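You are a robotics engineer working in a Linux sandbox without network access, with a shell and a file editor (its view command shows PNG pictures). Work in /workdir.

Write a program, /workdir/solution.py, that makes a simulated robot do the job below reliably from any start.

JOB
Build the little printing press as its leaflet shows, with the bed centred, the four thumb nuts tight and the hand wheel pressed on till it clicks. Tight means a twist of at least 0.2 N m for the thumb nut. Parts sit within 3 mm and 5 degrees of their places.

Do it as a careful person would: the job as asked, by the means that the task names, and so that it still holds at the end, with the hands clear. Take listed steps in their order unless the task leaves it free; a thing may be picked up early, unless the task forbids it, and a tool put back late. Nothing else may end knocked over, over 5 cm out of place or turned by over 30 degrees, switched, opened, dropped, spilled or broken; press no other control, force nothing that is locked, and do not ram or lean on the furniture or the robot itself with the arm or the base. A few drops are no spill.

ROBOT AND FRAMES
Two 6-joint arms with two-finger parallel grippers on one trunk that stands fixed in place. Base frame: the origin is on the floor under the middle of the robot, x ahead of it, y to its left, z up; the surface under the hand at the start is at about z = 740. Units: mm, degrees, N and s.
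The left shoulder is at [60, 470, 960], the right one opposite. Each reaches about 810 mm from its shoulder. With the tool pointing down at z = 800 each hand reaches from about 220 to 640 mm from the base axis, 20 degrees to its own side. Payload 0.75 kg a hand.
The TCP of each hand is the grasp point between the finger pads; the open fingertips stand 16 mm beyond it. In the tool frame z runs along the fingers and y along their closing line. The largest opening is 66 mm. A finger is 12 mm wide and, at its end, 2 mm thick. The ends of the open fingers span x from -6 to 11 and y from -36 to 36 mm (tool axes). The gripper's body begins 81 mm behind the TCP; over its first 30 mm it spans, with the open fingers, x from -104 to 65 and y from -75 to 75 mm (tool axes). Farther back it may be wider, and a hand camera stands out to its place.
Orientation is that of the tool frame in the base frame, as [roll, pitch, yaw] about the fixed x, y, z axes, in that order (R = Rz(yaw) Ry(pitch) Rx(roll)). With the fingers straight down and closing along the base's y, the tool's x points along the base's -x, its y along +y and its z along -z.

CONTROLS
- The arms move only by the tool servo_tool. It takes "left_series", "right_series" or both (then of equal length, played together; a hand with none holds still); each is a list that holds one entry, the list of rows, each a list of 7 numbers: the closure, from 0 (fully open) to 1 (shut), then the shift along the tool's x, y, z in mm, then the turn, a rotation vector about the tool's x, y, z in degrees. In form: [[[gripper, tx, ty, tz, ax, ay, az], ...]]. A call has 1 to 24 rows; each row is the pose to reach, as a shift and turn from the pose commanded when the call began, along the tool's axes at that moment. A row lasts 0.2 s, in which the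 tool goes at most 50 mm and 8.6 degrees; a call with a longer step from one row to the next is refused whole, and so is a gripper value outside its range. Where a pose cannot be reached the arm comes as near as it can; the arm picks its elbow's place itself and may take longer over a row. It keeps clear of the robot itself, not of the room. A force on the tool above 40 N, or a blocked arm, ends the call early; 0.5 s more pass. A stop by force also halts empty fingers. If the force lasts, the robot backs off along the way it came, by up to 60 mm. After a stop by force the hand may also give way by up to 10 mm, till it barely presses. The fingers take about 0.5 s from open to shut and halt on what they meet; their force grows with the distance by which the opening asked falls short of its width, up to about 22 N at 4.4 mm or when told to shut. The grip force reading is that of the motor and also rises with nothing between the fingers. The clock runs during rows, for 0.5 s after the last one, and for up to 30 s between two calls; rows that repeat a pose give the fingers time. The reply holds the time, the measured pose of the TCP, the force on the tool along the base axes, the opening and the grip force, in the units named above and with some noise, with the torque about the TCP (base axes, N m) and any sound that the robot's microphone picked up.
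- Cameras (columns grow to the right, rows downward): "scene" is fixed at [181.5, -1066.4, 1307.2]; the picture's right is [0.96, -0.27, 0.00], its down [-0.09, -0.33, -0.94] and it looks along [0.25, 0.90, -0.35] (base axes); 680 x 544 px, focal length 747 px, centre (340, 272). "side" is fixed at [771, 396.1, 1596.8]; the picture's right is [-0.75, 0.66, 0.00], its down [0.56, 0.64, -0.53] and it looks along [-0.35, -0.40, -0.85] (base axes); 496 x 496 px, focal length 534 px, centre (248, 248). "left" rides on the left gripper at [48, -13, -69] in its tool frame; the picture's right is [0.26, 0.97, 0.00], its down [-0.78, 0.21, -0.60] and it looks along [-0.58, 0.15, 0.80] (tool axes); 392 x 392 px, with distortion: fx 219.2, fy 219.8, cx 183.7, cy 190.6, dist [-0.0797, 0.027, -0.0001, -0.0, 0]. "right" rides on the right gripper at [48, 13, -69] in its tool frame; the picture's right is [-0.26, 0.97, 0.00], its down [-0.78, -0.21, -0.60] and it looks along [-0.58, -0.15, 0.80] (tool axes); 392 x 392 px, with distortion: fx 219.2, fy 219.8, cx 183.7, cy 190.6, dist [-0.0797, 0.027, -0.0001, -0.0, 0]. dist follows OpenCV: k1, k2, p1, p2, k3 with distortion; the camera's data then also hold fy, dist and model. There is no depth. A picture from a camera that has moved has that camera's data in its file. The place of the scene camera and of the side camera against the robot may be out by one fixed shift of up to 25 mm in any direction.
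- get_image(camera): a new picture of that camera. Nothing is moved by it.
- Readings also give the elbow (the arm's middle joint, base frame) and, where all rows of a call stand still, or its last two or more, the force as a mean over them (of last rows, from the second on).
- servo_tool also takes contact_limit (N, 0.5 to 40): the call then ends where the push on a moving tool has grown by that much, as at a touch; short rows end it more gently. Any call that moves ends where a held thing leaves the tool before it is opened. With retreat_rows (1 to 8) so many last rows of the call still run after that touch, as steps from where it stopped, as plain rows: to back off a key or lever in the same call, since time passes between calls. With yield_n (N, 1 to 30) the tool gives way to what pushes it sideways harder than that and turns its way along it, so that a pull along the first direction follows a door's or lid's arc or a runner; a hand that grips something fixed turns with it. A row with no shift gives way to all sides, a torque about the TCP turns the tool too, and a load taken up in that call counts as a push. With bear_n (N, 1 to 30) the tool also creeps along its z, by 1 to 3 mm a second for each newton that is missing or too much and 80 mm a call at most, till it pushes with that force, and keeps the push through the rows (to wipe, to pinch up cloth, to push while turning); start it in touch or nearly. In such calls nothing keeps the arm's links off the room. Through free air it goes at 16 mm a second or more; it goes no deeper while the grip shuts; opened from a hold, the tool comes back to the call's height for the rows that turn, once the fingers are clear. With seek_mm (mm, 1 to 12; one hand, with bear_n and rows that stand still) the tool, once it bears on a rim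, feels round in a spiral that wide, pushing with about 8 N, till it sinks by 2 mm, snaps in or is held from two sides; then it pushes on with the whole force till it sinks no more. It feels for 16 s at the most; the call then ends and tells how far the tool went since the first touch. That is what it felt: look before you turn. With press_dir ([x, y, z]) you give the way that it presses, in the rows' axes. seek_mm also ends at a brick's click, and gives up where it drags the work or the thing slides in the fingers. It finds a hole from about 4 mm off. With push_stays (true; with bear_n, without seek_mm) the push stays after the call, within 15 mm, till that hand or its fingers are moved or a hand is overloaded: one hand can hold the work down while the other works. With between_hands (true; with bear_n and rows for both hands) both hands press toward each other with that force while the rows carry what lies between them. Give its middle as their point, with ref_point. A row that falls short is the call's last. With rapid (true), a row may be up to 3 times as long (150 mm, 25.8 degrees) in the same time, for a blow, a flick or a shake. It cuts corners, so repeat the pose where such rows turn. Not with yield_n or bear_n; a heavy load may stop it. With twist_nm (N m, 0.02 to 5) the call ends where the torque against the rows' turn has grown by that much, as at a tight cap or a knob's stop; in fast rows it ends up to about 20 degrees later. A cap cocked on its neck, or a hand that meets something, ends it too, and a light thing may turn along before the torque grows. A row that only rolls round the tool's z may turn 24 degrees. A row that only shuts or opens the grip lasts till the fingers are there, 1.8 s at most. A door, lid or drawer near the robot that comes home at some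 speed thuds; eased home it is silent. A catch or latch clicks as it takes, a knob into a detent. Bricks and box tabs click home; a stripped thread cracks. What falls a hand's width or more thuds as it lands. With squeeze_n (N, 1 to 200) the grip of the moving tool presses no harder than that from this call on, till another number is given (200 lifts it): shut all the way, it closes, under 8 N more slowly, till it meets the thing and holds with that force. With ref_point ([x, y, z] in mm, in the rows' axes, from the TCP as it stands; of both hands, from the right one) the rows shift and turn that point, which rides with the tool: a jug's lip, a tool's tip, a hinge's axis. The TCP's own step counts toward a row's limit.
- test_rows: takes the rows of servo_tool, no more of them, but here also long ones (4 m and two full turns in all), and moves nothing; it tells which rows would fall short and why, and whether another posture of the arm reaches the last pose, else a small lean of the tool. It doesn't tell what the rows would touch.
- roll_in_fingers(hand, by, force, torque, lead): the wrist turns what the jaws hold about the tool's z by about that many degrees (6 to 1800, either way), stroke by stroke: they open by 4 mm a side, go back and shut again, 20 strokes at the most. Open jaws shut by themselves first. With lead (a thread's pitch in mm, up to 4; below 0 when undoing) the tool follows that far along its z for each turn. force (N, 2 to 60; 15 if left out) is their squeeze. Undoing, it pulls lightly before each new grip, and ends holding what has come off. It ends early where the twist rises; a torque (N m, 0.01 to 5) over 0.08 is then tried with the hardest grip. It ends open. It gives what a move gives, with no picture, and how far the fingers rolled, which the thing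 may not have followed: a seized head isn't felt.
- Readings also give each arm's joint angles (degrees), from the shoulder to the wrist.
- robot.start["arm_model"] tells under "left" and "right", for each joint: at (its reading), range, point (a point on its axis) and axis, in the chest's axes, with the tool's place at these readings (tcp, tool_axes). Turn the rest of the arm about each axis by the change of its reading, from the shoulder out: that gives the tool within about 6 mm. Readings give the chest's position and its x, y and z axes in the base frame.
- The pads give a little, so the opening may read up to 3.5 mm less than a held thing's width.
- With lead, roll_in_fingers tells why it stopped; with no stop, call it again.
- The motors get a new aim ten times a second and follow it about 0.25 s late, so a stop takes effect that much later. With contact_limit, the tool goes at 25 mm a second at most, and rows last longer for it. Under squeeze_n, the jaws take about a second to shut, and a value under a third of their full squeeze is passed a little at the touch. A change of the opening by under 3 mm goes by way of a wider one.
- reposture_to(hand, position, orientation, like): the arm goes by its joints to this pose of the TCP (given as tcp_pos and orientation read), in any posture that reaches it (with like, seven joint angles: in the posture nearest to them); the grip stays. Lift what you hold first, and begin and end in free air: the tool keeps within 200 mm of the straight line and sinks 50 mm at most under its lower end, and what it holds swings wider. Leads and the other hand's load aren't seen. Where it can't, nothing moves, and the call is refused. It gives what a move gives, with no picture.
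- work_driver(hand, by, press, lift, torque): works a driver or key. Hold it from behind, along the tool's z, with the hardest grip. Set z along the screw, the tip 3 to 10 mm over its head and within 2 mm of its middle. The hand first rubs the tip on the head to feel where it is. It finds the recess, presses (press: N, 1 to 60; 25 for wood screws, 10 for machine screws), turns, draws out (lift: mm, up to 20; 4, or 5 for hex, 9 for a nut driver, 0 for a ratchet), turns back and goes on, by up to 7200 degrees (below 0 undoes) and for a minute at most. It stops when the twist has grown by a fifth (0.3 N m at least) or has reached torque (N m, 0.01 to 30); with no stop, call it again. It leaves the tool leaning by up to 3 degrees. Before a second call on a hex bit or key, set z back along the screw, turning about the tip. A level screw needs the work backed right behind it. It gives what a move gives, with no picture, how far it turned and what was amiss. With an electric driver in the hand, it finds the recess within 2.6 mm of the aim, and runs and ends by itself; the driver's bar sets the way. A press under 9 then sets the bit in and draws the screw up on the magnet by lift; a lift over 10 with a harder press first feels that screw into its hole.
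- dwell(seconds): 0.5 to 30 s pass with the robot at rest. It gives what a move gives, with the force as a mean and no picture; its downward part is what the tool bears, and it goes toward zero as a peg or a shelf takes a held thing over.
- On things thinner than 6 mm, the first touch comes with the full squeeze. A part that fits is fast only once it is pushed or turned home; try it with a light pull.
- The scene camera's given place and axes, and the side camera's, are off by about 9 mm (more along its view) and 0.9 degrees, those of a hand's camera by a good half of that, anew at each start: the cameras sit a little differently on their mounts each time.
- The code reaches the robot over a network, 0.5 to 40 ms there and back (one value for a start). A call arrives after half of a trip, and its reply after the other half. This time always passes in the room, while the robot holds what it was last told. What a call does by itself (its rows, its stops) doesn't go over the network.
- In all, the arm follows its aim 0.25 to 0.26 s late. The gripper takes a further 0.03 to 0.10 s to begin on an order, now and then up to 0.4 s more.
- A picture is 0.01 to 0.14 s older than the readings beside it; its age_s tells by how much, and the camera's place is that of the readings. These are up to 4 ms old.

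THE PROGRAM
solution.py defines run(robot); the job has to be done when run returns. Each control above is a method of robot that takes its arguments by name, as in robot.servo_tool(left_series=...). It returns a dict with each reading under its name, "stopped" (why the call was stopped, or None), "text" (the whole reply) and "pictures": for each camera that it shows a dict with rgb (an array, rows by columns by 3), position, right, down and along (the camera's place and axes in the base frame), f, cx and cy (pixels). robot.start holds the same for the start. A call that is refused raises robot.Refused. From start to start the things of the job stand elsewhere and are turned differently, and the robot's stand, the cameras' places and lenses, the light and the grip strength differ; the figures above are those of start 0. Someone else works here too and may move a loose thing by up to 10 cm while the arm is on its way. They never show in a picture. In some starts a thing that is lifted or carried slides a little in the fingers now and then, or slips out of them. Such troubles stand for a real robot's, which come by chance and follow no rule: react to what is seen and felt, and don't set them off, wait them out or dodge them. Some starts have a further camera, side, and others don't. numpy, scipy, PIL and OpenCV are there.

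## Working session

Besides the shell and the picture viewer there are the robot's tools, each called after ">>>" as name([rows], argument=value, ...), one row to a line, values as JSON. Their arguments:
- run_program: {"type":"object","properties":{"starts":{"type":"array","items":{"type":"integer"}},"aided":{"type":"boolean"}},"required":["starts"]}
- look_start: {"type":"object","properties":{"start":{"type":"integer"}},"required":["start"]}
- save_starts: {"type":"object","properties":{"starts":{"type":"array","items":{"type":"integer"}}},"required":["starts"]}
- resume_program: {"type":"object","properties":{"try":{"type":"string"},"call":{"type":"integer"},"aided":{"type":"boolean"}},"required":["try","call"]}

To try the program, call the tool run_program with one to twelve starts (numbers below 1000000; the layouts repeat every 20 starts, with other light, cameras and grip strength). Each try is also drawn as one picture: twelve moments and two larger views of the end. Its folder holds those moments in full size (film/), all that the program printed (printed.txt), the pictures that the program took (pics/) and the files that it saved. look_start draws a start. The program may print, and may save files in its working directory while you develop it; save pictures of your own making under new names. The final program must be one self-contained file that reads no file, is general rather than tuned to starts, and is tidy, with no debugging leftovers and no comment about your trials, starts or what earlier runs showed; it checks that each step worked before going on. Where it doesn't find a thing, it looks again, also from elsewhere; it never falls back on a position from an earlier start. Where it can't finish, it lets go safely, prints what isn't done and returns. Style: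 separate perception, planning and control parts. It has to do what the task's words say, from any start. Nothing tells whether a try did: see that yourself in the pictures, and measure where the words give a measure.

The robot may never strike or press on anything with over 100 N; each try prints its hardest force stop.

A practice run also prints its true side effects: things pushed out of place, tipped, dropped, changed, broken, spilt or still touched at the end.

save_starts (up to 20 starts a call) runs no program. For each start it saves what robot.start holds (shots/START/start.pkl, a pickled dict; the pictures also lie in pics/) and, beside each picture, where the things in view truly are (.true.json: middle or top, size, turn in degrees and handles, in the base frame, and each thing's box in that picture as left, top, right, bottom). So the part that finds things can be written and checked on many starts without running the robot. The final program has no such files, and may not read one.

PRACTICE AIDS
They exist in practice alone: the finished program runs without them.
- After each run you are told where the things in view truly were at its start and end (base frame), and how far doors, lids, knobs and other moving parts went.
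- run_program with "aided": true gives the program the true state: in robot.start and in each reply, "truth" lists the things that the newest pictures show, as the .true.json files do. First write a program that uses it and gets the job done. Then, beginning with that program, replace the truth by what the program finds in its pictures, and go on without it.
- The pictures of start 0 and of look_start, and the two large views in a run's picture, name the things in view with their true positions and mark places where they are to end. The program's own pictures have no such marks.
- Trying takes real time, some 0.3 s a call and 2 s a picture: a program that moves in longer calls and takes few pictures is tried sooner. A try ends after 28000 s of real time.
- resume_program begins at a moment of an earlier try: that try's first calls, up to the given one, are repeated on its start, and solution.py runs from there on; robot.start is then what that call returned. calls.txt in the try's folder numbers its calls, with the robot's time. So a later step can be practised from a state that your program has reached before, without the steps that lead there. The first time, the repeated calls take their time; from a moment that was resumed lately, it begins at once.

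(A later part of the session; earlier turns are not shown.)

```bash
cd /workdir && cat src/f_job.py; cat t1.py; cat t2.py
```

```text
# ======================================================================================================
# The job
# ======================================================================================================

ATTEMPTS = 10
BENCH = pose((312, 10, TABLE), rot(Z * -108))       # where both hands reach all of the base from above


# A part's place on the base. It comes in along the z axis of way and first touches at the height entry above its
# place; drop is how much higher than that the hand arrives.
Seat = collections.namedtuple("Seat", "kind hand local entry drop way")


def seat(kind, hand, place, yaw, entry, way=AXES):
    drop = max(STUD_TOP + STANDING[kind] - place[2] - entry * way[2, 2], 0) + 12
    return Seat(kind, hand, pose(place, rot(Z * yaw)), entry, drop, way)


def on_studs(kind, floor, ys=(0,)):
    return [seat(kind, hand, (-SIDE[hand] * STUD_X, y, floor + STANDING[kind]), 0, STUD_TOP - floor)
            for hand in HANDS for y in ys]


LEAFLET = [
    *on_studs("saddle", PLATE),
    seat("black roller", "right", (0, 0, 39), 90, 8),
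    seat("rest", "left", (0, REST_Y, PLATE + 23), 90, 10), seat("rest", "right", (0, -REST_Y, PLATE + 23), 90, 10),
    *on_studs("spacer", 39),
    seat("bed", "left", (0, 0.7, 60.6), 0, 6),
    seat("silver roller", "right", (0, 0, 83.6), -90, 6),
    *on_studs("clamp", 84),
    *on_studs("nut", 106, (STUD_Y, -STUD_Y)),
    seat("wheel", "right", (AXLE_COLLAR + HUB_FACE, 0, 83.6), -90, AXLE_END - AXLE_COLLAR, rot(Y * 90)),
]


SHORT = {"saddle": 4, "nut": 10, "wheel": 5}        # how far short of its seat a part's slide ends
# How well a seat fixes a part, along the part's own axes.
LEEWAY = {"black roller": (0.4, 1, 0.4), "silver roller": (0.4, 1, 0.4), "bed": (1, 1.2, 0.4), "nut": (0.4, 0.4, 2),
          "wheel": (0.4, 1.5, 0.4)}


class Builder(Worker):
    """Follows the leaflet."""

    def __init__(self, robot):
        super().__init__(robot)
        self.mounted = {}       # the part that sits at each step's seat

    def way_to_bench(self, count=12):
        start = self.scene.frame(self.base)
        turn = wrapped(heading(BENCH[:3, 0]) - heading(start[:3, 0]))
        return [pose(start[:3, 3] + share * (BENCH - start)[:3, 3], rot(Z * turn * share) @ start[:3, :3])
                for share in np.linspace(0, 1, count + 1)]

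    def clear_way(self, mover, way):
        """Moves aside the loose parts that stand where the mover will pass; way() gives its frames."""
        for _ in range(12):
            self.find_strays()
            things = self.planner.in_the_way(way(), mover.shape, 18, self.base, mover)
            if not things:
                return
            thing = max(things, key=lambda t: STANDING[t.kind])
            twins = sorted(self.scene.find(thing.kind), key=lambda t: -self.scene.frame(t)[1, 3])
            hand = HANDS[twins.index(thing) >= len(twins) / 2]
            avoid = [apply(frame, mover.shape.skeleton * 1.25)[::4, :2] for frame in way()]
            if not self.shift(thing, (hand, other(hand)), (270, SIDE[hand] * 230), avoid):
                self.make_room(thing, avoid)
        raise Trouble(f"the way for the {mover} does not get clear")

    def stud_grip(self, hand, frame):
        stud = apply(frame, (-SIDE[hand] * STUD_X, -STUD_Y, 62 if len(self.mounted) < 6 else 114))
        axes = downward(heading(stud - self.scene.linkages[hand].shoulder) - SIDE[hand] * 38, 38)
        return pose(stud - axes @ (2, 0, 8), axes)

    def draw_base(self):
        """Draws the base to the bench with both hands, each holding a near stud."""
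        self.require("base")
        scene, base = self.scene, self.base
        self.clear_way(base, self.way_to_bench)
        for hand in HANDS:
            arm = self.arms[hand]
            arm.closure = 0.4
            self.travel(hand, shifted(self.stud_grip(hand, scene.frame(base)), Z * 105), alone=hand == "left")
            self.look(hand)
            arm.line(self.stud_grip(hand, scene.frame(base)), 15)
            arm.settle(self.stud_grip(hand, scene.frame(base)), (2, 2, 3, 3, 3, 3), tries=2)
            arm.grip(0, squeeze_n=200)
            note("stud", arm.linkage.width)
        passed = []
        for _ in range(6):
            passed.append(base.local)
            way = self.way_to_bench(40)
            distance = np.linalg.norm(way[-1][:3, 3] - way[0][:3, 3])
            if distance < 25:
                break
            way = way[1:][:int(40 * 110 / distance)]
            way = way[::-1][::int(200 / distance) + 1][::-1]
            stopped = self.rig.play({arm: arm.lead(arm.through([self.stud_grip(hand, frame) for frame in way]))
                                     for hand, arm in self.arms.items()})
            left, right = (apply(self.arms[hand].tool, (2, 0, 8)) for hand in HANDS)
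            axes = rot(Z * heading(right - left))
            base.local = pose((*((left + right) / 2 + axes[:, 1] * STUD_Y)[:2], TABLE), axes)
            note("drag", stopped, way[-1][:3, 3], heading(way[-1][:3, 0]), base.local[:3, 3], heading(axes[:, 0]), left, right, [a.linkage.width for a in self.arms.values()])
        self.rig.play({arm: [arm.angles] for arm in self.arms.values()})
        scene.put(base, None, base.local, spreads(6, 6, 0.2, 0.2, 0.2, 4))
        for hand in HANDS:
            self.arms[hand].grip(30)
            self.rise(hand, 110)
            self.look(hand)
            self.park(hand)
        for thing in self.planner.in_the_way(passed + [base.local], base.shape, 15, base):
            self.miss(thing)
        self.find_strays()

    def find_strays(self):
        for kind in ORDER:
            if self.scene.strayed(kind):
                self.search(kind)

    def draw_bed(self, hand, bed):
        """Draws the bed toward the shoulder under two fingertips, as it is too flat for a leaning grasp."""
        arm, scene = self.arms[hand], self.scene

        def way():
            outward = (scene.frame(bed)[:3, 3] - arm.linkage.shoulder) * (1, 1, 0)
            return [shifted(scene.frame(bed), unit(outward) * length)
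                    for length in np.linspace(0, min(535 - np.linalg.norm(outward), -40), 7)]

        def touch(frame, height):
            outward = (scene.frame(bed)[:3, 3] - arm.linkage.shoulder)[:2]
            axes = downward(heading(outward), np.degrees(np.arcsin(np.clip((np.linalg.norm(outward) - 570) / 200, 0, 0.7))))
            return pose(frame[:3, 3] + Z * (STANDING["bed"] + height + 5 * abs(axes[2, 0])) - axes @ TIP, axes)

        self.clear_way(bed, way)
        arm.closure = 0.0
        self.travel(hand, touch(scene.frame(bed), 60))
        self.look(hand)
        arm.closure = 0.55
        arm.line(touch(scene.frame(bed), 8))
        arm.line(touch(scene.frame(bed), -5), 3, free=False)
        start = arm.tool[:3, 3]
        note("press bed", apply(arm.tool, TIP), self.rig.reply[hand + "_force"])
        arm.follow(arm.through([touch(frame, -5) for frame in way()[1:]]), free=False)
        note("drawn bed", apply(arm.tool, TIP), self.rig.reply[hand + "_force"])
        scene.put(bed, None, shifted(bed.local, (arm.tool[:3, 3] - start) * (1, 1, 0)), spreads(5, 5, 0.2, 0.2, 0.2, 5))
        self.rise(hand, 70)
        arm.grip(OPENING)
        self.look(hand)

    def require(self, kind):
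        """The things of a kind that are yet to be mounted; they are looked for if need be."""
        self.search(kind)
        things = [thing for thing in self.scene.find(kind) if not thing.lost and thing.holder is None]
        if not things:
            raise Missing(f"a {kind} is not to be found")
        return things

    def goal(self, seat):
        return self.scene.frame(self.base) @ shifted(seat.local, Z * SHORT.get(seat.kind, 0))

    def choose(self, seat):
        """A part for the seat and the hand to take it. One that has tipped over or is out of reach is dealt with first."""
        scene = self.scene
        for _ in range(6):
            things = self.require(seat.kind)
            thing = max(things, key=lambda t: 1e3 * self.on_base(t) + SIDE[seat.hand] * scene.frame(t)[1, 3])
            place = scene.frame(thing)[:3, 3]
            hands = nearest_hands(place)
            for hand in dict.fromkeys((seat.hand, hands[0])):
                if self.planner.transfer(hand, thing, [self.goal(seat)], True):
                    return hand, thing
            if seat.kind == "bed" and np.linalg.norm((place - scene.linkages[hands[0]].shoulder)[:2]) > 540:
                self.draw_bed(hands[0], thing)
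            elif not self.shift(thing, dict.fromkeys((seat.hand, *hands)), (350, SIDE[seat.hand] * 220)):
                self.make_room(thing)
        raise Trouble(f"no hand gets a grasp on the {seat.kind}")

    def on_base(self, thing):
        return np.abs((inverse(self.scene.frame(self.base)) @ self.scene.frame(thing))[:2, 3]).max() < 90

    def make_room(self, thing, avoid=()):
        """Moves away a loose part that stands too near for the fingers to get at a thing."""
        frame = self.scene.frame(thing)
        keep_out = [frame[:3, 3] + cuboid((-80, -80, 0), (80, 80, 1)).corners, *avoid]
        for margin in (10, 25, 50):
            for neighbour in self.planner.in_the_way([frame], thing.shape, margin, self.base, thing):
                hands = nearest_hands(frame[:3, 3])
                if self.shift(neighbour, hands, (300, SIDE[hands[0]] * 260), keep_out):
                    return
        self.miss(thing)
        raise Trouble(f"the fingers cannot get at the {thing}")

    def sits(self, thing, seat):
        """Whether a part is at its seat; a nut or the wheel may stand short of it."""
        astray, short = self.astray(thing, seat), {"nut": 14, "wheel": 8}.get(seat.kind, 0)
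        astray[2] -= astray[2].clip(0, short)
        upright = seat.kind in ROUND or (self.scene.frame(thing) @ symmetries(seat.kind))[:, 2, 2].max() > np.cos(4.6 * RAD)
        return upright and np.linalg.norm(astray[:3]) < (2.4 if seat.kind in UNGUIDED else 5)

    def leave(self, hand, thing, seat):
        """Lets go of a part at its seat and checks that it sits there, in doubt from a second place."""
        level = self.astray(thing, seat)[2].clip(-3, 12) if seat.kind in ("nut", "wheel") else 0
        settled = shifted(seat.local, seat.way[:, 2] * level), spreads(*LEEWAY.get(seat.kind, (0.4,) * 3), 0.3, 0.3, 0.3)
        self.release(hand, thing, self.base, *settled)
        self.scene.loosen(self.base, spreads(1, 1, 0, 0, 0, 0.7))
        for lookout in itertools.chain([None], self.planner.lookouts(hand, self.scene.frame(thing)[:3, 3])):
            if lookout is not None:
                self.scene.put(thing, self.base, *settled)
                self.peer(hand, lookout)
            self.look(hand, {thing: spreads(2, 2, 2, 1, 1, 2)})
            note("seated", thing, self.astray(thing, seat), thing.fit and np.array(thing.fit[3:6]) * 100, self.rig.reply["clock"])
            if thing.fit and self.sits(thing, seat):
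                if seat.kind in BLOCKS and np.abs(self.astray(thing, seat)).max() > 1.2:
                    self.scene.put(thing, self.base, *settled)
                return
            if thing.fit and lookout is not None:
                break
        self.scene.hand_over(thing, None)
        raise Trouble(f"the {thing} does not sit at its place")

    def grip_for(self, hand, thing, seat, grip):
        """Grips a part for its seat; returns the seat, turned to suit the way that the part is held."""
        goal = self.goal(seat)
        return seat._replace(local=seat.local @ inverse(goal) @ grip(hand, thing, [goal], True))

    def fit_part(self, step):
        """Fetches a step's part and puts it in its seat."""
        seat = LEAFLET[step]
        hand, thing = self.choose(seat)
        turned = self.grip_for(hand, thing, seat, self.pick)
        self.rig.snapped = False
        self.insert(hand, thing, turned, SHORT.get(seat.kind, 0))
        self.mounted[step] = thing
        try:
            if seat.kind == "wheel":
                self.press_on(hand, thing, turned)
        finally:
            self.leave(hand, thing, seat)

    def secure(self, wheel, seat):
        """Takes the wheel anew as long as it has not clicked, or holds the roller off its middle."""
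        for _ in range(3):
            if self.rig.snapped and abs(self.astray(wheel, seat)[2]) < 2:
                return
            turned = self.grip_for(seat.hand, wheel, seat, self.take)
            try:
                self.press_on(seat.hand, wheel, turned)
            finally:
                self.leave(seat.hand, wheel, seat)
        if not self.rig.snapped:
            raise Trouble("the wheel does not click home")

    def mount(self, step):
        """Does a step of the leaflet, or what a failed try has left of it."""
        seat = LEAFLET[step]
        self.require("base")
        if not self.planner.reaches(seat.hand, seat.kind, shifted(self.goal(seat), Z * seat.entry * seat.way[2, 2])):
            self.draw_base()
        if step in self.mounted and self.mounted[step].holder is None:
            del self.mounted[step]
        if step not in self.mounted:
            for thing in self.require(seat.kind):
                if seat.kind in ("nut", "wheel") and self.sits(thing, seat):
                    self.scene.hand_over(thing, self.base)
                    self.mounted[step] = thing
        if step not in self.mounted:
            self.fit_part(step)
        if seat.kind == "nut":
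            self.screw_down(seat.hand, self.mounted[step], seat)
        if seat.kind == "wheel":
            self.secure(self.mounted[step], seat)

    def put_away(self, hand, thing):
        """Stands a held part on a free place, in any way that the grasp allows, to be looked at afresh."""
        self.rise(hand, max(905 - self.arms[hand].tool[2, 3], 10))
        obstacles, grasp = self.planner.obstacles(thing), thing.grasp._replace(tool=inverse(thing.local))
        for lie in LIES[thing.kind]:
            for frames in self.planner.free_places(hand, thing, lie, (330, SIDE[hand] * 230)):
                frames = np.concatenate([frame @ symmetries(thing.kind) for frame in frames])
                _, i = self.planner.best_frame(hand, frames, grasp, HOLDS[thing.kind].ease, obstacles, TABLE, 60)
                if i is not None:
                    self.set_down(hand, thing, frames[i])
                    thing.lost = True
                    return
        raise Trouble(f"there is no place for the {thing}")

    def free_hands(self):
        """Empties the hands and draws them up, after a step has failed."""
        for hand, arm in self.arms.items():
            thing = self.load(hand)
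            if thing:
                arm.grip(0)
                if abs(arm.linkage.width - thing.grasp.width) > 5:
                    self.lose(thing)
                else:
                    arm.held = arm.linkage.width
                    self.put_away(hand, thing)
            if not self.parked[hand]:
                arm.grip(min(max(arm.linkage.width + 12, 30), OPENING))
                self.rise(hand, np.clip(900 - arm.tool[2, 3], 5, 50))

    def persist(self, step, *arguments):
        """Tries a step again and again, putting right what each failure has left."""
        misses = 0
        self.planner.failures.clear()
        for attempt in range(ATTEMPTS):
            try:
                if attempt:
                    self.free_hands()
                    self.find_strays()
                return step(*arguments)
            except SETBACKS as trouble:
                note("TROUBLE", trouble, self.rig.reply["clock"], "" if isinstance(trouble, Trouble) else __import__("traceback").format_exc())
                misses += isinstance(trouble, Missing)
                self.planner.berth += 6 * self.rig.hemmed
                self.planner.failures[self.manner] += 1
                self.rig.hemmed, self.manner = False, None
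                if attempt == ATTEMPTS - 1 or misses > 1:
                    raise

    def withdraw(self):
        self.free_hands()
        for hand in HANDS:
            self.park(hand)


def run(robot):
    builder, step = Builder(robot), 0
    try:
        builder.persist(builder.survey)
        builder.persist(builder.draw_base)
        for step in range(len(LEAFLET)):
            builder.persist(builder.mount, step)
        print("The press is built.")
    except SETBACKS as trouble:
        print(f"Stopped, because {trouble}. Not done: " + ", ".join(seat.kind for seat in LEAFLET[step:]) + ".")
    try:
        builder.persist(builder.withdraw)
    except SETBACKS as trouble:
        print(f"The hands could not be cleared: {trouble}.")
def work(b):
    try:
        b.persist(b.survey); mark(b, "survey")
        b.persist(b.draw_base); mark(b, "base")
        for step in range(len(LEAFLET)):
            b.persist(b.mount, step); mark(b, f"{step} {LEAFLET[step].kind}")
        print("BUILT")
    except Trouble as t:
        print("GAVE UP", t)
    b.persist(b.withdraw)
def run(robot):
    session(robot, work)
ARMED = {}
RNG = None
_follow = Arm.follow
def follow(self, path, free=True, **o):
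    if ARMED and self.held and sys._getframe(1).f_code.co_name == ARMED["in"]:
        path = list(path)
        k = max(1, int(len(path) * ARMED["share"])); ARMED.clear()
        path = path[:k + 2]
        if len(path) > 14:
            _follow(self, path[:-10], free, **o); path = path[-10:]
        rows0 = self.rows
        def rows(commands):
            r = rows0(commands)
            for row in r[-2:]: row[0] = 0.0
            return r
        self.rows, self.held = rows, None
        try: _follow(self, path, free, **o)
        finally: del self.rows
        self.closure = 0.0
        raise Trouble("let go on purpose")
    return _follow(self, path, free, **o)
Arm.follow = follow
DUE = set()
_take = Worker.take
def take(self, hand, thing, goals, final=False):
    goal = _take(self, hand, thing, goals, final)
    if final and DUE and thing.holder == hand and sys._getframe(1).f_code.co_name == "pick":
        DUE.clear(); u = RNG.random()
        ARMED.update({"in": "line", "share": 1} if u < 0.15 else {"in": "sweep", "share": RNG.uniform(0.1, 0.7) if u < 0.6 else RNG.uniform(0.7, 1)})
        note("ARMED", thing, dict(ARMED))
    return goal
Worker.take = take
def note(*a):
    NOTES.append(" ".join(map(str, a)))
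    if a[0] == "DROPPED": print("D", a[1], a[2].round().astype(int), end="; ")
def work(b):
    global RNG
    RNG = np.random.default_rng(int(abs(np.sum(b.rig.reply["left_tcp_pos"]) * 10 + np.sum(b.rig.reply["right_tcp_pos"]) * 1000)))
    first = RNG.choice(FIRSTS)
    print("from", first)
    try:
        b.persist(b.survey); mark(b, "survey")
        b.persist(b.draw_base); mark(b, "base")
        for step in range(len(LEAFLET)):
            if step in (12, 13, 14): continue
            if step >= first and (step not in (0, 1, 3, 4, 5, 6, 9, 10) or RNG.random() < 0.6): DUE.add(step)
            b.persist(b.mount, step); mark(b, f"{step} {LEAFLET[step].kind}")
        print("BUILT")
    except Trouble as t:
        print("GAVE UP", step, t)
    b.persist(b.withdraw)
FIRSTS = (0, 0, 0, 3, 3, 5, 5, 7, 9, 9)
CAP = 2300
def run(robot):
    session(robot, work)
```

```bash
cd /workdir && cat src/c_plan.py; cat src/d_arm.py
```

```text
# ======================================================================================================
# Planning
# ======================================================================================================

SIDE = {"left": 1, "right": -1}
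STRETCH = 596.0                         # the wrist's greatest useful distance from its shoulder
PALM = [cuboid((-28, -75, -135), (28, 75, -81)), cuboid((-104, -25, -135), (0, 25, -81)),
        cuboid((-45, -45, -250), (45, 45, -135))]
CAMERA = cuboid((-21, -21, -24), (21, 21, 1))
PLATFORM = Shape("black", 10).box((-100, -600, TABLE), (148, 600, 868))       # the robot's own stand

# How a kind is held: the room at each side of it on taking and on leaving it, and the fingertips' height in it.
Hold = collections.namedtuple("Hold", "room ease tip")
HOLDS = {"saddle": Hold(8, 5, 1), "spacer": Hold(8, 5, 11), "clamp": Hold(8, 5, 1.5), "rest": Hold(8, 5, 5),
         "nut": Hold(7, 5, -2.5), "bed": Hold(4, 1.7, -2.6), "wheel": Hold(6, 5, -4),
         "black roller": Hold(5, 4, -3.5), "silver roller": Hold(5, 3.5, -2.5)}

# A grasp is a pose of the tool in a part's frame; those of one manner are much alike. A plan adds by which of its
# symmetries the part is taken, and the frame at which it is put down.
Grasp = collections.namedtuple("Grasp", "cost tool width room manner")
Plan = collections.namedtuple("Plan", "cost grasp turn goal")


@functools.cache
def grasps(kind, final):
    """The grasps of a kind, the cheapest first. Final ones suit its seat; the others take it however it lies."""
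    steepest = 0 if final and kind == "nut" else 24 if final and kind in BLOCKS else 56
    pitches = [pitch for pitch in (*range(0, 57, 8), -10, -20, -32, -42) if abs(pitch) <= steepest and (pitch > -25 or not final)]
    yaws = (-90,) if final and kind == "wheel" else (90, -90) if kind in ("silver roller", "wheel") else (90,)
    rolls = (0,) if final else (0, 90, -90, 180) if kind in BLOCKS else (0, 180) if kind == "nut" else (0,)
    result = []
    for roll, yaw, pitch in itertools.product(rolls, yaws, pitches):
        corners, axes = SHAPES[kind].solids[0].corners @ rot(Y * roll), downward(yaw, pitch)
        low, high = corners.min(0), corners.max(0)
        if kind in BLOCKS:
            shifts = (-13, 18) if roll % 180 and kind != "rest" else (0,) if final else (0, -20, 20)
        else:
            shifts = (0, -8, 8, -14, 14) if "roller" in kind else (0,) if kind != "bed" else (-5,) if final else (0, -30, 30)
        for shift, room in itertools.product(shifts, (HOLDS[kind].room, 3)):
            height = (high[2] - 13 if roll and kind in BLOCKS else HOLDS[kind].tip) + 4 * abs(np.sin(pitch * RAD))
            tip = TIP * (kind != "nut" or pitch != 0, 1, 1)
            tool = pose(axes=rot(Y * roll)) @ pose(((low[0] + high[0]) / 2, shift, height) - axes @ tip, axes)
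            cost = abs(pitch) / 16 + abs(shift) / 15 + 9 * (room == 3)
            result.append(Grasp(cost, tool, round(high[0] - low[0]), room, (kind, final, roll, round(pitch / 17))))
    return sorted(result, key=lambda grasp: grasp.cost)


def exit_way(tool):
    """The way by which open fingers leave a part: upward, but never along their closing line."""
    return unit(Z - tool[2, 1] * tool[:3, 1])


class Planner:
    """Finds reachable, collision-free poses and routes in the scene as it is believed to be."""

    def __init__(self, scene):
        self.scene = scene
        self.berth = 0.0        # how much farther than drawn the hands are to keep from the robot's own stand
        self.failures = collections.Counter()       # how often each grasp has been tried in vain in this step

    def obstacles(self, *besides):
        """Each standing thing's body, the way into its frame, and points on it."""
        result = [(PLATFORM.body, pose(-self.berth * (X + Z)), PLATFORM.skeleton + self.berth * (X + Z))]
        for thing in self.scene.things:
            if thing not in besides and thing.holder not in HANDS:
                frame = self.scene.frame(thing)
                result.append((thing.shape.body, inverse(frame), apply(frame, thing.shape.skeleton)))
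        return result

    def gripper(self, hand, width, load=None):
        extra = [Solid(apply(load.local, solid.corners)) for solid in load.shape.solids] if load else []
        return Body(finger_solids(width) + PALM + [Solid(apply(self.scene.mounts[hand], CAMERA.corners))] + extra)

    @staticmethod
    def gap(body, tool, obstacles):
        """The least distance between a body that rides with the tool and the obstacles, and its lowest point."""
        corners, way, least = apply(tool, body.corners), inverse(tool), 30.0
        low, high = corners.min(0) - least, corners.max(0) + least
        for solid, into, points in obstacles:
            points = points[(points > low).all(1) & (points < high).all(1)]
            if len(points):
                least = min(least, body.distance(apply(way, points)), solid.distance(apply(into, corners)))
        return least, corners[:, 2].min()

    def posture(self, hand, tool, spare=5):
        """Joint readings for a pose of the tool, with the wrist unflipped and so many degrees to spare, or None."""
        linkage = self.scene.linkages[hand]
        if linkage.stretch(tool) > STRETCH + 6:
            return None
        bearing = heading(apply(tool, linkage.wrist) - linkage.shoulder)
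        yaw = wrapped(heading(np.cross(tool[:3, 1], Z)) - bearing)
        for roll in (0, 75, -75):
            angles = linkage.solve(tool, [-SIDE[hand] * bearing, 25, 85, roll, 50, SIDE[hand] * yaw])
            if angles is not None:
                angles = wrapped(angles)
                inside = np.abs(angles - linkage.limits.mean(1)) < np.ptp(linkage.limits, axis=1) / 2 - spare
                if inside.all() and abs(angles[3]) < 130 - 2 * spare and angles[4] > 5 + 2 * spare:
                    return angles
        return None

    def strain(self, hand, tools):
        """A quick guess at how awkward each of these poses is for the arm."""
        linkage = self.scene.linkages[hand]
        stretch = np.linalg.norm(tools[:, :3] @ (*linkage.wrist, 1) - linkage.shoulder, axis=1)
        outward = unit((tools[:, :3, 3] - linkage.shoulder) * (1, 1, 0))
        twist = wrapped(heading(np.cross(tools[:, :3, 1], Z).T) - heading(outward.T))
        lean = np.linalg.norm(tools[:, :2, 2], axis=1) + np.abs(np.cross(tools[:, :3, 2], outward)[:, 2])
        cost = ((stretch - 545).clip(0) / 28) ** 2 + (twist / 90) ** 2 + lean + 4 * tools[:, 2, 1] ** 2
        return np.where((200 < stretch) & (stretch < STRETCH) & (tools[:, 2, 2] < -0.5), cost, np.inf)

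    def reaches(self, hand, kind, frame):
        """Whether a hand can hold a kind of part at this frame from straight above."""
        return np.isfinite(self.strain(hand, frame @ symmetries(kind) @ grasps(kind, True)[0].tool).min())

    def best_frame(self, hand, frames, grasp, room, obstacles, floor, bound):
        """The least cost below bound of holding a part at one of these frames by a grasp, and that frame's index."""
        tools, best = frames @ grasp.tool, (bound, None)
        strains = self.strain(hand, tools)
        for i in np.argsort(strains)[:60 if self.failures else 12]:
            if strains[i] >= best[0]:
                break
            body, cost = self.gripper(hand, grasp.width + 2 * room), 0
            for rise in (0, 15, 35, 60, 85):
                gap, low = self.gap(body, shifted(tools[i], exit_way(tools[i]) * rise), obstacles)
                cost = max(cost, strains[i] + (max(11 - gap, 0) / 3) ** 2) if gap > 0 and low > floor else np.inf
                if cost >= best[0]:
                    break
            ends = tools[i], self.within_reach(hand, shifted(tools[i], exit_way(tools[i]) * 55))
            if cost < best[0] and all(self.posture(hand, tool) is not None for tool in ends):
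                best = cost, i
        return best

    def transfer(self, hand, thing, goals, final=False, frame=None):
        """The best plan for taking a thing from where it is (or from the frame) to one of the goals, or None."""
        frame = self.scene.frame(thing) if frame is None else frame
        obstacles, turns = self.obstacles(thing), symmetries(thing.kind)
        best = Plan(40 + 6 * self.failures.total(), None, None, None)
        goals = np.concatenate([goal @ turns for goal in goals])
        floor = max(TABLE + 1.5, (frame[2, 3] - 14) * (thing.kind in ROUND and self.scene.on_stand(frame)))
        for grasp in grasps(thing.kind, final):
            if grasp.cost > best.cost:
                break
            grasp = grasp._replace(cost=grasp.cost + 3 * max(self.failures[grasp.manner] - 1, 0))
            bound = best.cost - grasp.cost - self.strain(hand, goals @ grasp.tool).min()
            taking, i = self.best_frame(hand, frame @ turns, grasp, grasp.room, obstacles, floor, bound)
            if i is not None:
                bound = best.cost - grasp.cost - taking
                leaving, j = self.best_frame(hand, goals, grasp, HOLDS[thing.kind].ease, obstacles, TABLE + 1.5, bound)
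                if j is not None:
                    best = Plan(grasp.cost + taking + leaving, grasp, turns[i], goals[j])
        return None if best.grasp is None else best

    def within_reach(self, hand, tool):
        """The pose, drawn toward the shoulder if it is too far from it."""
        linkage = self.scene.linkages[hand]
        inward = unit((linkage.shoulder - apply(tool, linkage.wrist)) * (1, 1, 0))
        while linkage.stretch(tool) > STRETCH and tool[2, 3] < 1200:
            tool = shifted(tool, 3 * inward)
        return tool

    def route(self, hand, target, load=None, lowest=TABLE):
        """Joint-space waypoints that go up, across as low as is safe, and down to the target."""
        linkage, obstacles = self.scene.linkages[hand], self.obstacles()
        body, ends = self.gripper(hand, linkage.width, load), (self.scene.frame(hand), self.within_reach(hand, target))
        goal = self.posture(hand, ends[1], 1.5)
        if goal is None:
            raise Trouble(f"the {hand} arm cannot reach {target[:3, 3].round()}")
        margin = 20 if np.linalg.norm(ends[0][:2, 3] - ends[1][:2, 3]) > 30 else 8
        for level in np.arange(max(lowest, min(end[2, 3] for end in ends)), 1060, 12):
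            lifted = [self.within_reach(hand, shifted(end, Z * max(level - end[2, 3], 0))) for end in ends]
            knots = [linkage.solve(tool, near) for tool, near in zip(lifted, (linkage.angles, goal))]
            if knots[0] is None or knots[1] is None:
                continue
            count = int(np.abs(knots[1] - knots[0]).max() / 2.5) + 2
            checks = (self.gap(body, linkage.true_tool(angles), obstacles) for angles in np.linspace(*knots, count))
            if all(gap > margin and low > TABLE + margin + 5 for gap, low in checks):
                return self.leg(linkage, ends[0], lifted[0], linkage.angles)[1:] + self.leg(linkage, lifted[1], ends[1], goal)
        raise Trouble(f"the {hand} arm has no free way to {target[:3, 3].round()}")

    @staticmethod
    def leg(linkage, start, end, near):
        count = int(np.linalg.norm(end[:3, 3] - start[:3, 3]) / 30) + 2
        knots = [linkage.solve(pose(place, start[:3, :3]), near) for place in np.linspace(start[:3, 3], end[:3, 3], count)]
        return [knot for knot in knots if knot is not None]

    def lookouts(self, hand, place):
        """Poses of the empty hand from which its camera sees a place from near, and from several sides."""
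        body, obstacles = self.gripper(hand, OPENING), self.obstacles()
        for turn in (0, 55, -55):
            axes = downward(heading(place - self.scene.linkages[hand].shoulder) + turn)
            tools = (self.within_reach(hand, pose((*(place + 25 * axes[:, 0])[:2], TABLE + height), axes))
                     for height in range(115, 200, 12))
            tool = next((tool for tool in tools if self.gap(body, tool, obstacles)[0] > 22), None)
            if tool is not None and np.linalg.norm((tool[:3, 3] - place)[:2]) < 170 and self.posture(hand, tool) is not None:
                yield tool

    def free_places(self, hand, thing, lie, wish, avoid=()):
        """Places on bare table with room for a thing and the fingers, the most wished-for first. Each is a list of
        frames, for the turns in which the thing fits there."""
        def cells(points):
            return ((points[..., :2] + 600) / 2).astype(np.int32).clip(0, 799)

        stands = [stand + cuboid((-45, -70, 0), (45, 70, 1)).corners for stand in self.scene.stands]
        bare = np.ones((800, 800), np.uint8)
        for points in [points for _, _, points in self.obstacles(thing)] + stands + list(avoid):
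            cv2.fillConvexPoly(bare, cv2.convexHull(cells(points)[:, ::-1].copy()), 0)
        room = 2 * cv2.distanceTransform(bare, cv2.DIST_L2, 5)
        turns = [rot(Z * yaw) @ lie for yaw in range(0, 360, 20)]
        prints = np.array([thing.shape.skeleton[::3] @ axes.T for axes in turns])
        options = []
        for x, y in itertools.product(range(245, 560, 15), range(-320, 441, 15)):
            place = np.array([x, y, TABLE + resting_height(thing.kind, lie)])
            if 260 < np.linalg.norm((place - self.scene.linkages[hand].shoulder)[:2]) < 530:
                rooms = room[tuple(cells(place + prints).T)].min(0)
                if rooms.max() > 22:
                    cost = np.linalg.norm(place[:2] - wish) + 5 * max(60 - np.median(rooms), 0)
                    frames = [pose(place, axes) for axes, free in zip(turns, rooms) if free > max(22, min(rooms.max() - 8, 40))]
                    options.append((cost, place, frames))
        chosen = []
        for _, place, frames in sorted(options, key=lambda option: option[0]):
            if len(chosen) < 3 and all(np.linalg.norm(place - others[0][:3, 3]) > 60 for others in chosen):
                chosen.append(frames)
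        return chosen

    def in_the_way(self, frames, shape, margin, *besides):
        """The loose things that a shape would come near as it passes through these frames, as seen from above."""
        outlines = (apply(frame, shape.solids[0].corners)[:, :2] for frame in frames)
        shadows = Body([Solid([(x, y, z) for x, y in outline for z in (0, 2 * TABLE)]) for outline in outlines])
        return [thing for thing in self.scene.things if thing not in besides and thing.holder is None
                and shadows.distance(apply(self.scene.frame(thing), thing.shape.skeleton)) < margin]


# ======================================================================================================
# Control: the arms
# ======================================================================================================

class Rig:
    """Both arms: it plays their commands as rows, and every reply updates both."""

    def __init__(self, robot, linkages):
        self.robot, self.reply = robot, robot.start
        self.arms = {hand: Arm(self, linkages[hand]) for hand in HANDS}
        self.snapped = False        # by ear: a snap fit has taken, and has not popped off since
        self.hemmed = False         # a move has fallen short, to keep clear of the robot's body

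    def call(self, control, **arguments):
        try:
            self.reply = getattr(self.robot, control)(**arguments)
        except self.robot.Refused as refusal:
            raise Trouble(f"a call was refused: {refusal}") from refusal
        for arm in self.arms.values():
            arm.linkage.read(self.reply)
        for sound in re.findall("snap|click|pop", str(self.reply.get("heard"))):
            self.snapped = sound != "pop"
        return self.reply

    def play(self, commands, **options):
        """Plays each given arm's commanded joint angles, all in step; returns why they stopped, if they did."""
        arms = list(commands)
        steps, i = list(np.stack([[arm.command, *commands[arm]] for arm in arms], 1)), 1
        while i < len(steps):
            if max(arm.span(a, b) for arm, a, b in zip(arms, steps[i - 1], steps[i])) > 46:
                steps.insert(i, (steps[i - 1] + steps[i]) / 2)
            else:
                i += 1
        for first in range(1, len(steps), 24):
            batch = np.array(steps[first:first + 24])
            stopped = self.send({arm: (arm.rows(batch[:, i]), batch[-1, i]) for i, arm in enumerate(arms)}, **options)
            if stopped:
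                return stopped
        return None

    def send(self, moves, **options):
        """Sends each given arm's rows, which end at the commanded joint angles given with them."""
        reply = self.call("servo_tool", **options, **{arm.hand + "_series": [rows] for arm, (rows, _) in moves.items()})
        self.hemmed |= "meet the robot's body" in reply["text"]
        for arm, (_, command) in moves.items():
            arm.command = command
            if "commanded pose is now" in reply["text"] or arm.hand + " hand out of reach" in reply["text"]:
                arm.command, arm.sense = arm.angles, np.zeros(6)
        if any(arm.held and (arm.linkage.width < arm.held - 6 or "left the tool" in reply["text"]) for arm in moves):
            raise Trouble("a part slipped out of the fingers")
        return reply["stopped"] or ("out of reach" if "hand out of reach" in reply["text"] else None)


class Arm:
    """Moves a soft arm in joint space, leading each joint by the play that its friction leaves."""

    SAG = np.array([0, -0.45, 0, 0, 0, 0])                       # a command lies this far off its joint's reading,
    PLAY = np.array([0.2, 0.82, 0.33, 0.18, 0.18, 0.15])         # leads it by this much either way,
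    DRIFT = np.array([0.06, 0.2, 0.33, 0.26, 0.23, 0.21])        # and by some more or less as the posture changes
    JERK = np.array([0.04, 0.1, 0.08, 0.05, 0.04, 0.04])
    STIFFNESS = np.array([1.05, 4, 4, 0.17, 0.65, 0.14])         # N m for a degree

    def __init__(self, rig, linkage):
        self.rig, self.linkage, self.hand = rig, linkage, linkage.hand
        self.command, self.doubt = self.angles, self.DRIFT ** 2  # the robot does not tell what it was commanded
        self.sense = np.zeros(6)
        self.closure, self.held = 0.0, None                      # held is the width of what the fingers carry

    @property
    def angles(self):
        return self.linkage.angles

    @property
    def tool(self):
        return self.linkage.true_tool(self.angles)

    def span(self, start, end):
        """The length of a move between two postures, with turns counted as lengths."""
        change = offset(self.linkage.links(start)[0], self.linkage.links(end)[0])
        return max(np.linalg.norm(change[:3]), 5.5 * np.linalg.norm(change[3:]))

    def rows(self, commands):
        origin = self.linkage.links(self.command)[0]
        return [[self.closure, *offset(origin, self.linkage.links(command)[0]).tolist()] for command in commands]

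    def reach(self, target, near=None):
        angles = self.linkage.solve(target, self.angles if near is None else near)
        if angles is None:
            raise Trouble(f"the {self.hand} arm cannot reach {target[:3, 3].round()}")
        return angles

    def lead(self, path):
        """The commands that draw the joints through these readings; a joint is not reversed for a trifle."""
        here, command, commands = self.angles, self.command, []
        for goal in path:
            moving = np.abs(goal - here) > np.where((goal - here) * self.sense < 0, 1.5 * self.JERK, 0.025)
            self.sense = np.where(moving, np.sign(goal - here), self.sense)
            command = np.where(moving, goal + self.SAG + self.sense * self.PLAY, command)
            here = np.where(moving, goal, here)
            commands.append(command)
        return commands

    def anchor(self):
        """Corrects the record of the command while nothing pushes, as the joints cannot be far from it then."""
        leeway = self.PLAY + 2.5 * self.DRIFT
        self.command = self.command.clip(self.angles + self.SAG - leeway, self.angles + self.SAG + leeway)

    def follow(self, path, free=True, **options):
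        """Goes through these readings. In free air, what the joints fall short by corrects the record of the command."""
        if free:
            self.anchor()
        before, commands = self.angles, self.lead(path)
        moved = (np.array(commands) != self.command).any(0)
        stopped = self.rig.play({self: commands}, **options)
        self.doubt = self.doubt + self.DRIFT ** 2 * min(np.linalg.norm(self.angles - before) / 60 + 0.06, 1)
        if free and not stopped:
            stuck = np.abs(self.angles - before) < 0.05
            short = self.command - self.angles - self.SAG - self.sense * self.PLAY + stuck * self.sense * self.JERK
            gain = moved * self.doubt / (self.doubt + 0.15 ** 2)
            self.command = self.command - gain * short.clip(-0.8, 0.8)
            self.doubt = self.doubt * (1 - gain)
        return stopped

    def sweep(self, waypoints, speed=30.0):
        """Goes through joint-space waypoints, easing in and out."""
        knots = np.array([self.angles, *waypoints])
        marks = np.cumsum([0] + [self.span(a, b) + 1e-6 for a, b in zip(knots, knots[1:])])
        count = int(marks[-1] / speed) + 3
        pace = np.minimum(np.arange(1, count + 1), np.arange(count, 0, -1)).clip(None, 2.5) ** 1.5
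        stations = np.cumsum(pace) / pace.sum() * marks[-1]
        stopped = self.follow(np.array([np.interp(stations, marks, joint) for joint in knots.T]).T)
        if stopped:
            raise Trouble(f"the {self.hand} arm was stopped on its way: {stopped}")

    def through(self, targets):
        path = [self.angles]
        for target in targets:
            path.append(self.reach(target, path[-1]))
        return path[1:]

    def line(self, target, step=10.0, free=True, **options):
        """Goes straight to a pose of the true tool."""
        start, count = self.tool, int(self.span(self.angles, self.reach(target)) / step) + 1
        poses = [nudged(start, share * offset(start, target)) for share in np.linspace(0, 1, count + 1)[1:]]
        return self.follow(self.through(poses), free, **options)

    def effect(self, point):
        """The shift of a point of the tool and its turn, in base axes, for a degree of each joint."""
        effect = self.linkage.jacobian(self.angles)
        effect[:3] += np.cross(effect[3:].T, self.tool[:3, :3] @ point).T * RAD
        return effect

    def straining(self, force, point):
        """The command that makes a point of the tool push with a force (base axes) where it is."""
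        twists = force @ self.effect(point)[:3] / RAD / 1000 / self.STIFFNESS
        self.sense = np.sign(twists) * (np.abs(twists) > self.JERK)
        return self.angles + self.SAG + self.sense * self.PLAY + twists

    def settle(self, target, slack, point=(0, 0, 0), tries=4):
        """Trims the joints that help most till a point of the tool is within slack (base axes) of its aim."""
        weights = 1 / np.array(slack, float)
        for attempt in range(tries + 1):
            tool = self.tool
            miss = weights * np.r_[apply(target, point) - apply(tool, point), rotvec(target @ inverse(tool))]
            if np.abs(miss).max() < 1 or attempt == tries:
                return np.abs(miss).max()
            effect = self.effect(point) * weights[:, None]
            choices = []
            for used in list(itertools.product((0, 1), repeat=6))[1:]:
                step = np.linalg.lstsq(effect * used, miss, rcond=1e-9)[0]
                risk = self.JERK * used * np.where(step * self.sense > 0, 1, 2)
                choices.append((((miss - effect @ step) ** 2).sum() + ((effect * risk) ** 2).sum(), tuple(step)))
            self.follow([self.angles + min(choices)[1]])

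    @property
    def twist(self):
        """How far the wrist is rolled about the tool's z: clockwise, as seen from behind the hand."""
        return -SIDE[self.hand] * self.angles[5]

    def roll(self, twist, step=22.0, **options):
        """Rolls the wrist alone."""
        command = np.r_[self.command[:5], -SIDE[self.hand] * twist]
        turn = twist + SIDE[self.hand] * self.command[5]
        turns = np.linspace(0, turn, int(abs(turn) / step) + 2)[1:]
        self.sense[5] = np.sign(command[5] - self.command[5])
        return self.rig.send({self: ([[self.closure, 0, 0, 0, 0, 0, float(turn)] for turn in turns], command)}, **options)

    def grip(self, width, **options):
        self.closure, self.held = float(np.clip(1 - width / OPENING, 0, 1)), None
        return self.rig.play({self: [self.command]}, **options)
```

```bash
cd /workdir && cat src/y_rec.py; cat mock.py; cat v/mock_old.txt | head -30; cat fs.py
```

```text
# ---- development only
import pickle, time, sys, os
np.set_printoptions(suppress=True, linewidth=200, precision=1)
NOTES = []
def note(*a):
    NOTES.append(" ".join(map(str, a)))
    if a[0] in ("TROUBLE", "DROPPED"): print(NOTES[-1][:90])
CAP = 2300
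class Recorder:
    def __init__(self, robot, calls=0):
        self.robot, self.start, self.Refused, self.log = robot, robot.start, robot.Refused, [("start", {}, robot.start)]
        self.calls = calls
    def __getattr__(self, name):
        def call(**kw):
            r = getattr(self.robot, name)(**kw)
            self.calls += 1
            self.log.append((name, kw, r))
            if r.get("clock", 0) > CAP: raise RuntimeError("time cap")
            return r
        return call
    def save(self):
        pickle.dump(self.log, open("log.pkl", "wb"))
Scene.sought = None
Worker.manner, Planner.failures = None, collections.Counter()
Thing.unseen, Thing.faith, Planner.berth, Rig.hemmed = 0, None, 0.0, False
class OldFit:
    def __new__(cls, *a): return Fit(*(a + (0,))[:8])
class OldGrasp:
    def __new__(cls, *a): return Grasp(*(a + (0,))[:5])
def freeze(x):
    import io
    class P(pickle.Pickler):
        def persistent_id(self, o):
            if isinstance(o, Recorder): return "robot"
            if isinstance(o, Shape): return "shape:" + [k for k, s in SHAPES.items() if s is o][0]
            if isinstance(o, type) and globals().get(o.__name__) is o and o.__module__ == Shape.__module__: return "class:" + o.__name__
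            if isinstance(o, dict) and "stopped" in o: return "reply"
    f = io.BytesIO(); P(f, 2).dump(x); return f.getvalue()
def thaw(data, robot=None):
    x = _thaw(data, robot); S = x[0] if isinstance(x, tuple) else x.scene
    if not hasattr(S, "hints"): S.hints, S.stands = [], []
    S.hints = [h for h in S.hints if len(h) == 4]
    return x
def _thaw(data, robot=None):
    import io
    class U(pickle.Unpickler):
        def persistent_load(self, k):
            if k == "robot": return robot
            if k == "class:Fit": return OldFit
            if k == "class:Grasp": return OldGrasp
            if k == "reply": return robot and robot.start
            return (SHAPES if k[0] == "s" else globals())[k[6:]]
    return U(io.BytesIO(data)).load()
_observe = Scene.observe
LOOKS = []
def observe(self, hand, picture, doubted=None):
    LOOKS.append((REC.calls, hand, picture, freeze((self, doubted))))
    return _observe(self, hand, picture, doubted)
Scene.observe = observe
def mark(b, name):
    note(f"== {name} call {REC.calls} clock {b.rig.reply.get('clock')} real {time.time() - T0:.0f}")
    open(f"state{REC.calls}.pkl", "wb").write(freeze(b))
def session(robot, work, resume=None):
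    global REC, T0
    T0 = time.time()
    REC = Recorder(robot, resume[1] if resume else 0)
    b = thaw(open(f"/workdir/runs/{resume[0]}/state{resume[1]}.pkl", "rb").read(), REC) if resume else Builder(REC)
    if not hasattr(b.rig, "snapped"): b.rig.snapped = False
    try:
        work(b)
    except Exception:
        import traceback; print(traceback.format_exc()[-700:])
    open("notes.txt", "w").write("\n".join(NOTES) + "\n")
    print("clock", b.rig.reply.get("clock"), "real", round(time.time() - T0))
    for i in range(0, len(LOOKS), 45): pickle.dump(LOOKS[i:i + 45], open(f"looks{i:04d}.pkl", "wb"))
    REC.log = [(n, k, {a: v for a, v in r.items() if a != "pictures"}) if n != "start" else (n, k, r) for n, k, r in REC.log]
    REC.save()
"""mock.py START [tip...]: runs the job's planning and control on believed truth, with a perfect arm"""
from dv import *
import traceback
QUIET=True
def note(*a):
    if not QUIET or a[0] in('TROUBLE','DROPPED'): print(*a)
    elif a[0]=='pick': print(a[1][0]+':'+str(a[2])+(f'/{a[5]}' if a[5] else '')+(f'w{a[6]}' if a[2].kind in BLOCKS and a[6]!=20 else ''),end=' ',flush=True)
import dv;dv.note=note
GOOD=Fit(np.eye(4),None,None,1,1,1,1000,1)
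def make(n):
    start=pickle.load(open(f'shots/{n}/start.pkl','rb'))
    class R: pass
    R.start=start;R.Refused=type('Refused',(Exception,),{})
    b=Builder(R);S=b.scene
    T={}
    for f in glob.glob(f'shots/{n}/**/*.true.json',recursive=True):
        d=json.load(open(f));d=d if isinstance(d,list) else d['things']
        for t in d:
            if 'centre' in t: T[t['name'],tuple(np.round(t['centre']))]=t
    for k,F in truths(T.values())+[('wheel',pose((552,-230,773),rot(Z*180)))]:
        if k in ROUND: S.stands.append(F[:3,3])
        if k=='base' and abs(wrapped(heading(F[:3,0])+90))>45: F=F@pose(axes=rot(Z*180))
        S.put(S.add(k),None,F,np.eye(6))
    b.clock=0;b.last=None;b.warn=set()
    tr=b.planner.transfer
    def transfer(*a,**k):
        p=tr(*a,**k)
        if p: b.last=p
        return p
    b.planner.transfer=transfer
    def send(moves,**o):
        stopped=None
        for arm,(rows,cmd) in moves.items():
            O=arm.linkage.links(arm.command)[0];prev=np.zeros(6)
            for r in rows:
                r=np.array(r[1:]);d=offset(nudged(np.eye(4),prev),nudged(np.eye(4),r));prev=r
                assert np.linalg.norm(d[:3])<=50 and (np.linalg.norm(d[3:])<=8.6 or np.abs(d[:5]).max()<1e-6 and abs(d[5])<=24),d
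            assert len(rows)<=24
            w=OPENING*(1-arm.closure)
            if arm.closure==1:
                tip=apply(arm.tool,TIP);L=b.load(arm.hand)
                near=min(S.things,key=lambda t:t.shape.body.distance(apply(inverse(S.frame(t)),tip[None]))-3*(t.kind=='nut'))
                w=L.grasp.width if L else 8 if near.kind=='base' else 26 if near.kind=='nut' else b.last.grasp.width
                if 'twist_nm' in o and near.local[2,3]<115: stopped='torque'
            arm.linkage.width=w
            q0=arm.angles;arm.command=cmd;arm.linkage.angles=cmd-arm.SAG-arm.sense*arm.PLAY if np.abs(cmd-arm.SAG-arm.sense*arm.PLAY-q0).max()>0.01 else q0
            if sys._getframe(2).f_code.co_name=='press_on': arm.linkage.angles=q0;b.rig.snapped=True
            lim=arm.linkage.limits
            assert (arm.angles>lim[:,0]).all() and (arm.angles<lim[:,1]).all(),arm.angles
            tip=apply(arm.tool,TIP)
            for t in S.things:
                if t.kind=='base' and any(f.name in('draw_base','release') for f in traceback.extract_stack()): continue
                if t.holder in HANDS or t.shape.body.distance(apply(inverse(S.frame(t)),tip[None]))<3: continue
                F=S.frame(t);g,low=b.planner.gap(b.planner.gripper(arm.hand,w),arm.tool,[(t.shape.body,inverse(F),apply(F,t.shape.skeleton))])
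                who=[f.name for f in traceback.extract_stack()[-6:-1]]
                if (g<1.5 or low<TABLE) and (t,who[0]) not in b.warn: b.warn.add((t,who[0]));print('   NEAR',arm.hand,t,round(g,1),round(low,1),who)
        b.clock+=0.5+0.2*len(rows)
        b.rig.reply={'clock':round(b.clock),'heard':'click','left_force':0,'right_force':0,'left_moment':[0,0,.45],'right_moment':[0,0,.45]}
        return stopped
    b.rig.send=send
    def look(hand,doubted=None):
        b.clock+=1.5
        for t in S.things: t.fit=GOOD;t.lost=False
    b.look=look
    return b
def tip(b,kind,turn,i=0):
    t=b.scene.find(kind)[i];A=t.local[:3,:3]@rot(turn);p=t.local[:2,3]+((-70,0) if kind=='wheel' else 0);t.local=pose((*p,TABLE+resting_height(kind,rot(turn))),A)
def job(b,steps=range(16)):
    b.persist(b.draw_base)
    b.base.local=pose((326,12,TABLE),rot(Z*-98))
    for s in steps: b.persist(b.mount,s)
    b.persist(b.withdraw)
if __name__=='__main__':
    for n in eval(sys.argv[1]):
        t0=time.time();b=make(n);print('=====',n,b.scene.missing())
        if len(sys.argv)>2: exec(sys.argv[2])
        try: job(b)
        except Trouble as t: print('GAVE UP',t)
        print('clock',round(b.clock),'cpu',round(time.time()-t0))
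===== 0 []
l:saddle r:saddle l:nut r:nut/20 l:saddle/8 r:saddle r:black roller/18 l:rest r:rest l:spacer r:spacer l:clamp l:nut l:bed r:silver roller/34 l:clamp r:clamp l:nut l:nut r:nut r:nut/16 r:nut r:wheel clock 1189 cpu 50
===== 1 []
l:spacer l:saddle r:saddle r:nut/20 l:saddle r:saddle r:black roller/24 l:rest r:rest l:spacer r:spacer l:bed/16 r:silver roller/34 l:clamp r:clamp l:nut l:nut r:nut r:nut r:wheel clock 1106 cpu 54
===== 2 []
l:spacer r:saddle/16 r:clamp r:nut/20 l:saddle r:saddle r:black roller/24 l:rest r:rest l:spacer r:spacer l:nut/8 l:nut l:bed r:silver roller/34 l:clamp r:clamp l:nut l:nut r:nut r:nut/16 r:nut r:wheel clock 1181 cpu 50
===== 3 []
r:saddle r:nut/20 l:saddle r:saddle r:black roller/24 l:rest r:rest l:spacer r:spacer l:nut l:nut l:bed r:silver roller/34 l:clamp r:clamp l:nut l:nut r:nut r:nut r:wheel clock 1114 cpu 44
===== 4 []
l:spacer r:saddle l:saddle/24 r:saddle r:black roller/18 l:rest r:rest l:spacer r:spacer l:bed/32 r:silver roller/34 l:clamp r:clamp l:nut l:nut r:nut r:nut/16 r:nut r:wheel clock 1084 cpu 39
===== 5 []
l:saddle r:saddle l:saddle r:saddle r:black roller/24 l:rest r:rest l:spacer r:spacer l:bed r:silver roller/34 l:clamp r:clamp l:nut l:nut r:nut r:nut/16 r:nut r:wheel clock 1071 cpu 38
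===== 6 []
l:spacer r:spacer l:saddle r:saddle l:saddle r:saddle r:black roller/18 l:rest r:rest l:spacer r:spacer l:bed r:silver roller/34 l:clamp r:clamp l:nut l:nut r:nut r:nut/16 r:nut r:wheel clock 1133 cpu 41
===== 7 []
r:spacer l:saddle r:saddle/16 l:clamp r:clamp r:nut/32 l:saddle r:saddle r:black roller/18 l:rest r:rest l:spacer r:spacer l:bed/24 r:silver roller/34 l:clamp r:clamp l:nut l:nut r:nut r:nut r:wheel clock 1159 cpu 45
===== 8 []
l:spacer r:saddle/8 l:saddle r:saddle r:black roller/18 l:rest r:rest l:spacer r:spacer l:nut/8 l:nut l:bed r:silver roller/34 l:clamp r:clamp l:nut l:nut r:nut r:nut/16 r:nut r:wheel clock 1122 cpu 46
===== 9 []
r:spacer l:saddle r:saddle r:clamp l:nut l:saddle r:saddle r:black roller/18 l:rest r:rest l:spacer r:spacer l:nut l:bed r:silver roller/34 l:clamp r:clamp l:nut l:nut r:nut r:nut/16 r:nut r:wheel clock 1181 cpu 40
===== 10 []
r:spacer r:saddle l:nut l:saddle r:saddle r:black roller/18 l:rest r:rest l:spacer r:spacer l:bed/8 r:silver roller/34 l:clamp r:clamp l:nut l:nut r:nut r:nut/16 r:nut r:wheel clock 1087 cpu 40
===== 11 []
l:spacer r:saddle l:saddle r:saddle r:black roller/18 l:rest r:rest l:spacer r:spacer l:nut l:nut l:bed r:silver roller/34 l:clamp r:clamp/8 l:nut l:nut r:nut r:nut/16 r:nut r:wheel clock 1127 cpu 49
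===== 12 []
r:spacer l:nut r:nut/8 r:nut/8 l:saddle r:saddle r:black roller/18 l:rest r:rest l:spacer r:spacer l:nut l:bed r:silver roller/34 l:clamp r:clamp l:nut l:nut r:nut r:nut r:wheel clock 1134 cpu 48
===== 13 []
l:spacer r:spacer r:saddle l:saddle r:saddle r:black roller/18 l:rest r:rest l:spacer r:spacer l:bed/8 r:silver roller/34 l:clamp r:clamp l:nut l:nut r:nut r:nut/16 r:nut r:wheel clock 1093 cpu 40
===== 14 []
r:spacer l:saddle/8 r:saddle l:saddle/8 r:saddle r:black roller/24 l:rest r:rest l:spacer r:spacer l:nut/8 l:nut l:bed r:silver roller/34 l:clamp r:clamp l:nut l:nut r:nut r:nut/16 r:nut r:wheel clock 1154 cpu 42
"""fs.py RUNPREFIX: force stops and sounds"""
from dv import *
for f in sorted(glob.glob(f'runs/{sys.argv[1]}*/log.pkl')):
    L=pickle.load(open(f,'rb'))
    for i,(n,k,r) in enumerate(L):
        s=r.get('stopped')
        if s and 'twist' not in s and 'torque' not in s or r.get('heard'):
            h='left' if 'left_series' in k else 'right'
            print(f.split('/')[1],i,r['clock'],h[0],r[h+'_tcp_pos'],r[h+'_force'],r[h+'_gripper_width'],(s or '')[:110],r.get('heard',''))
```

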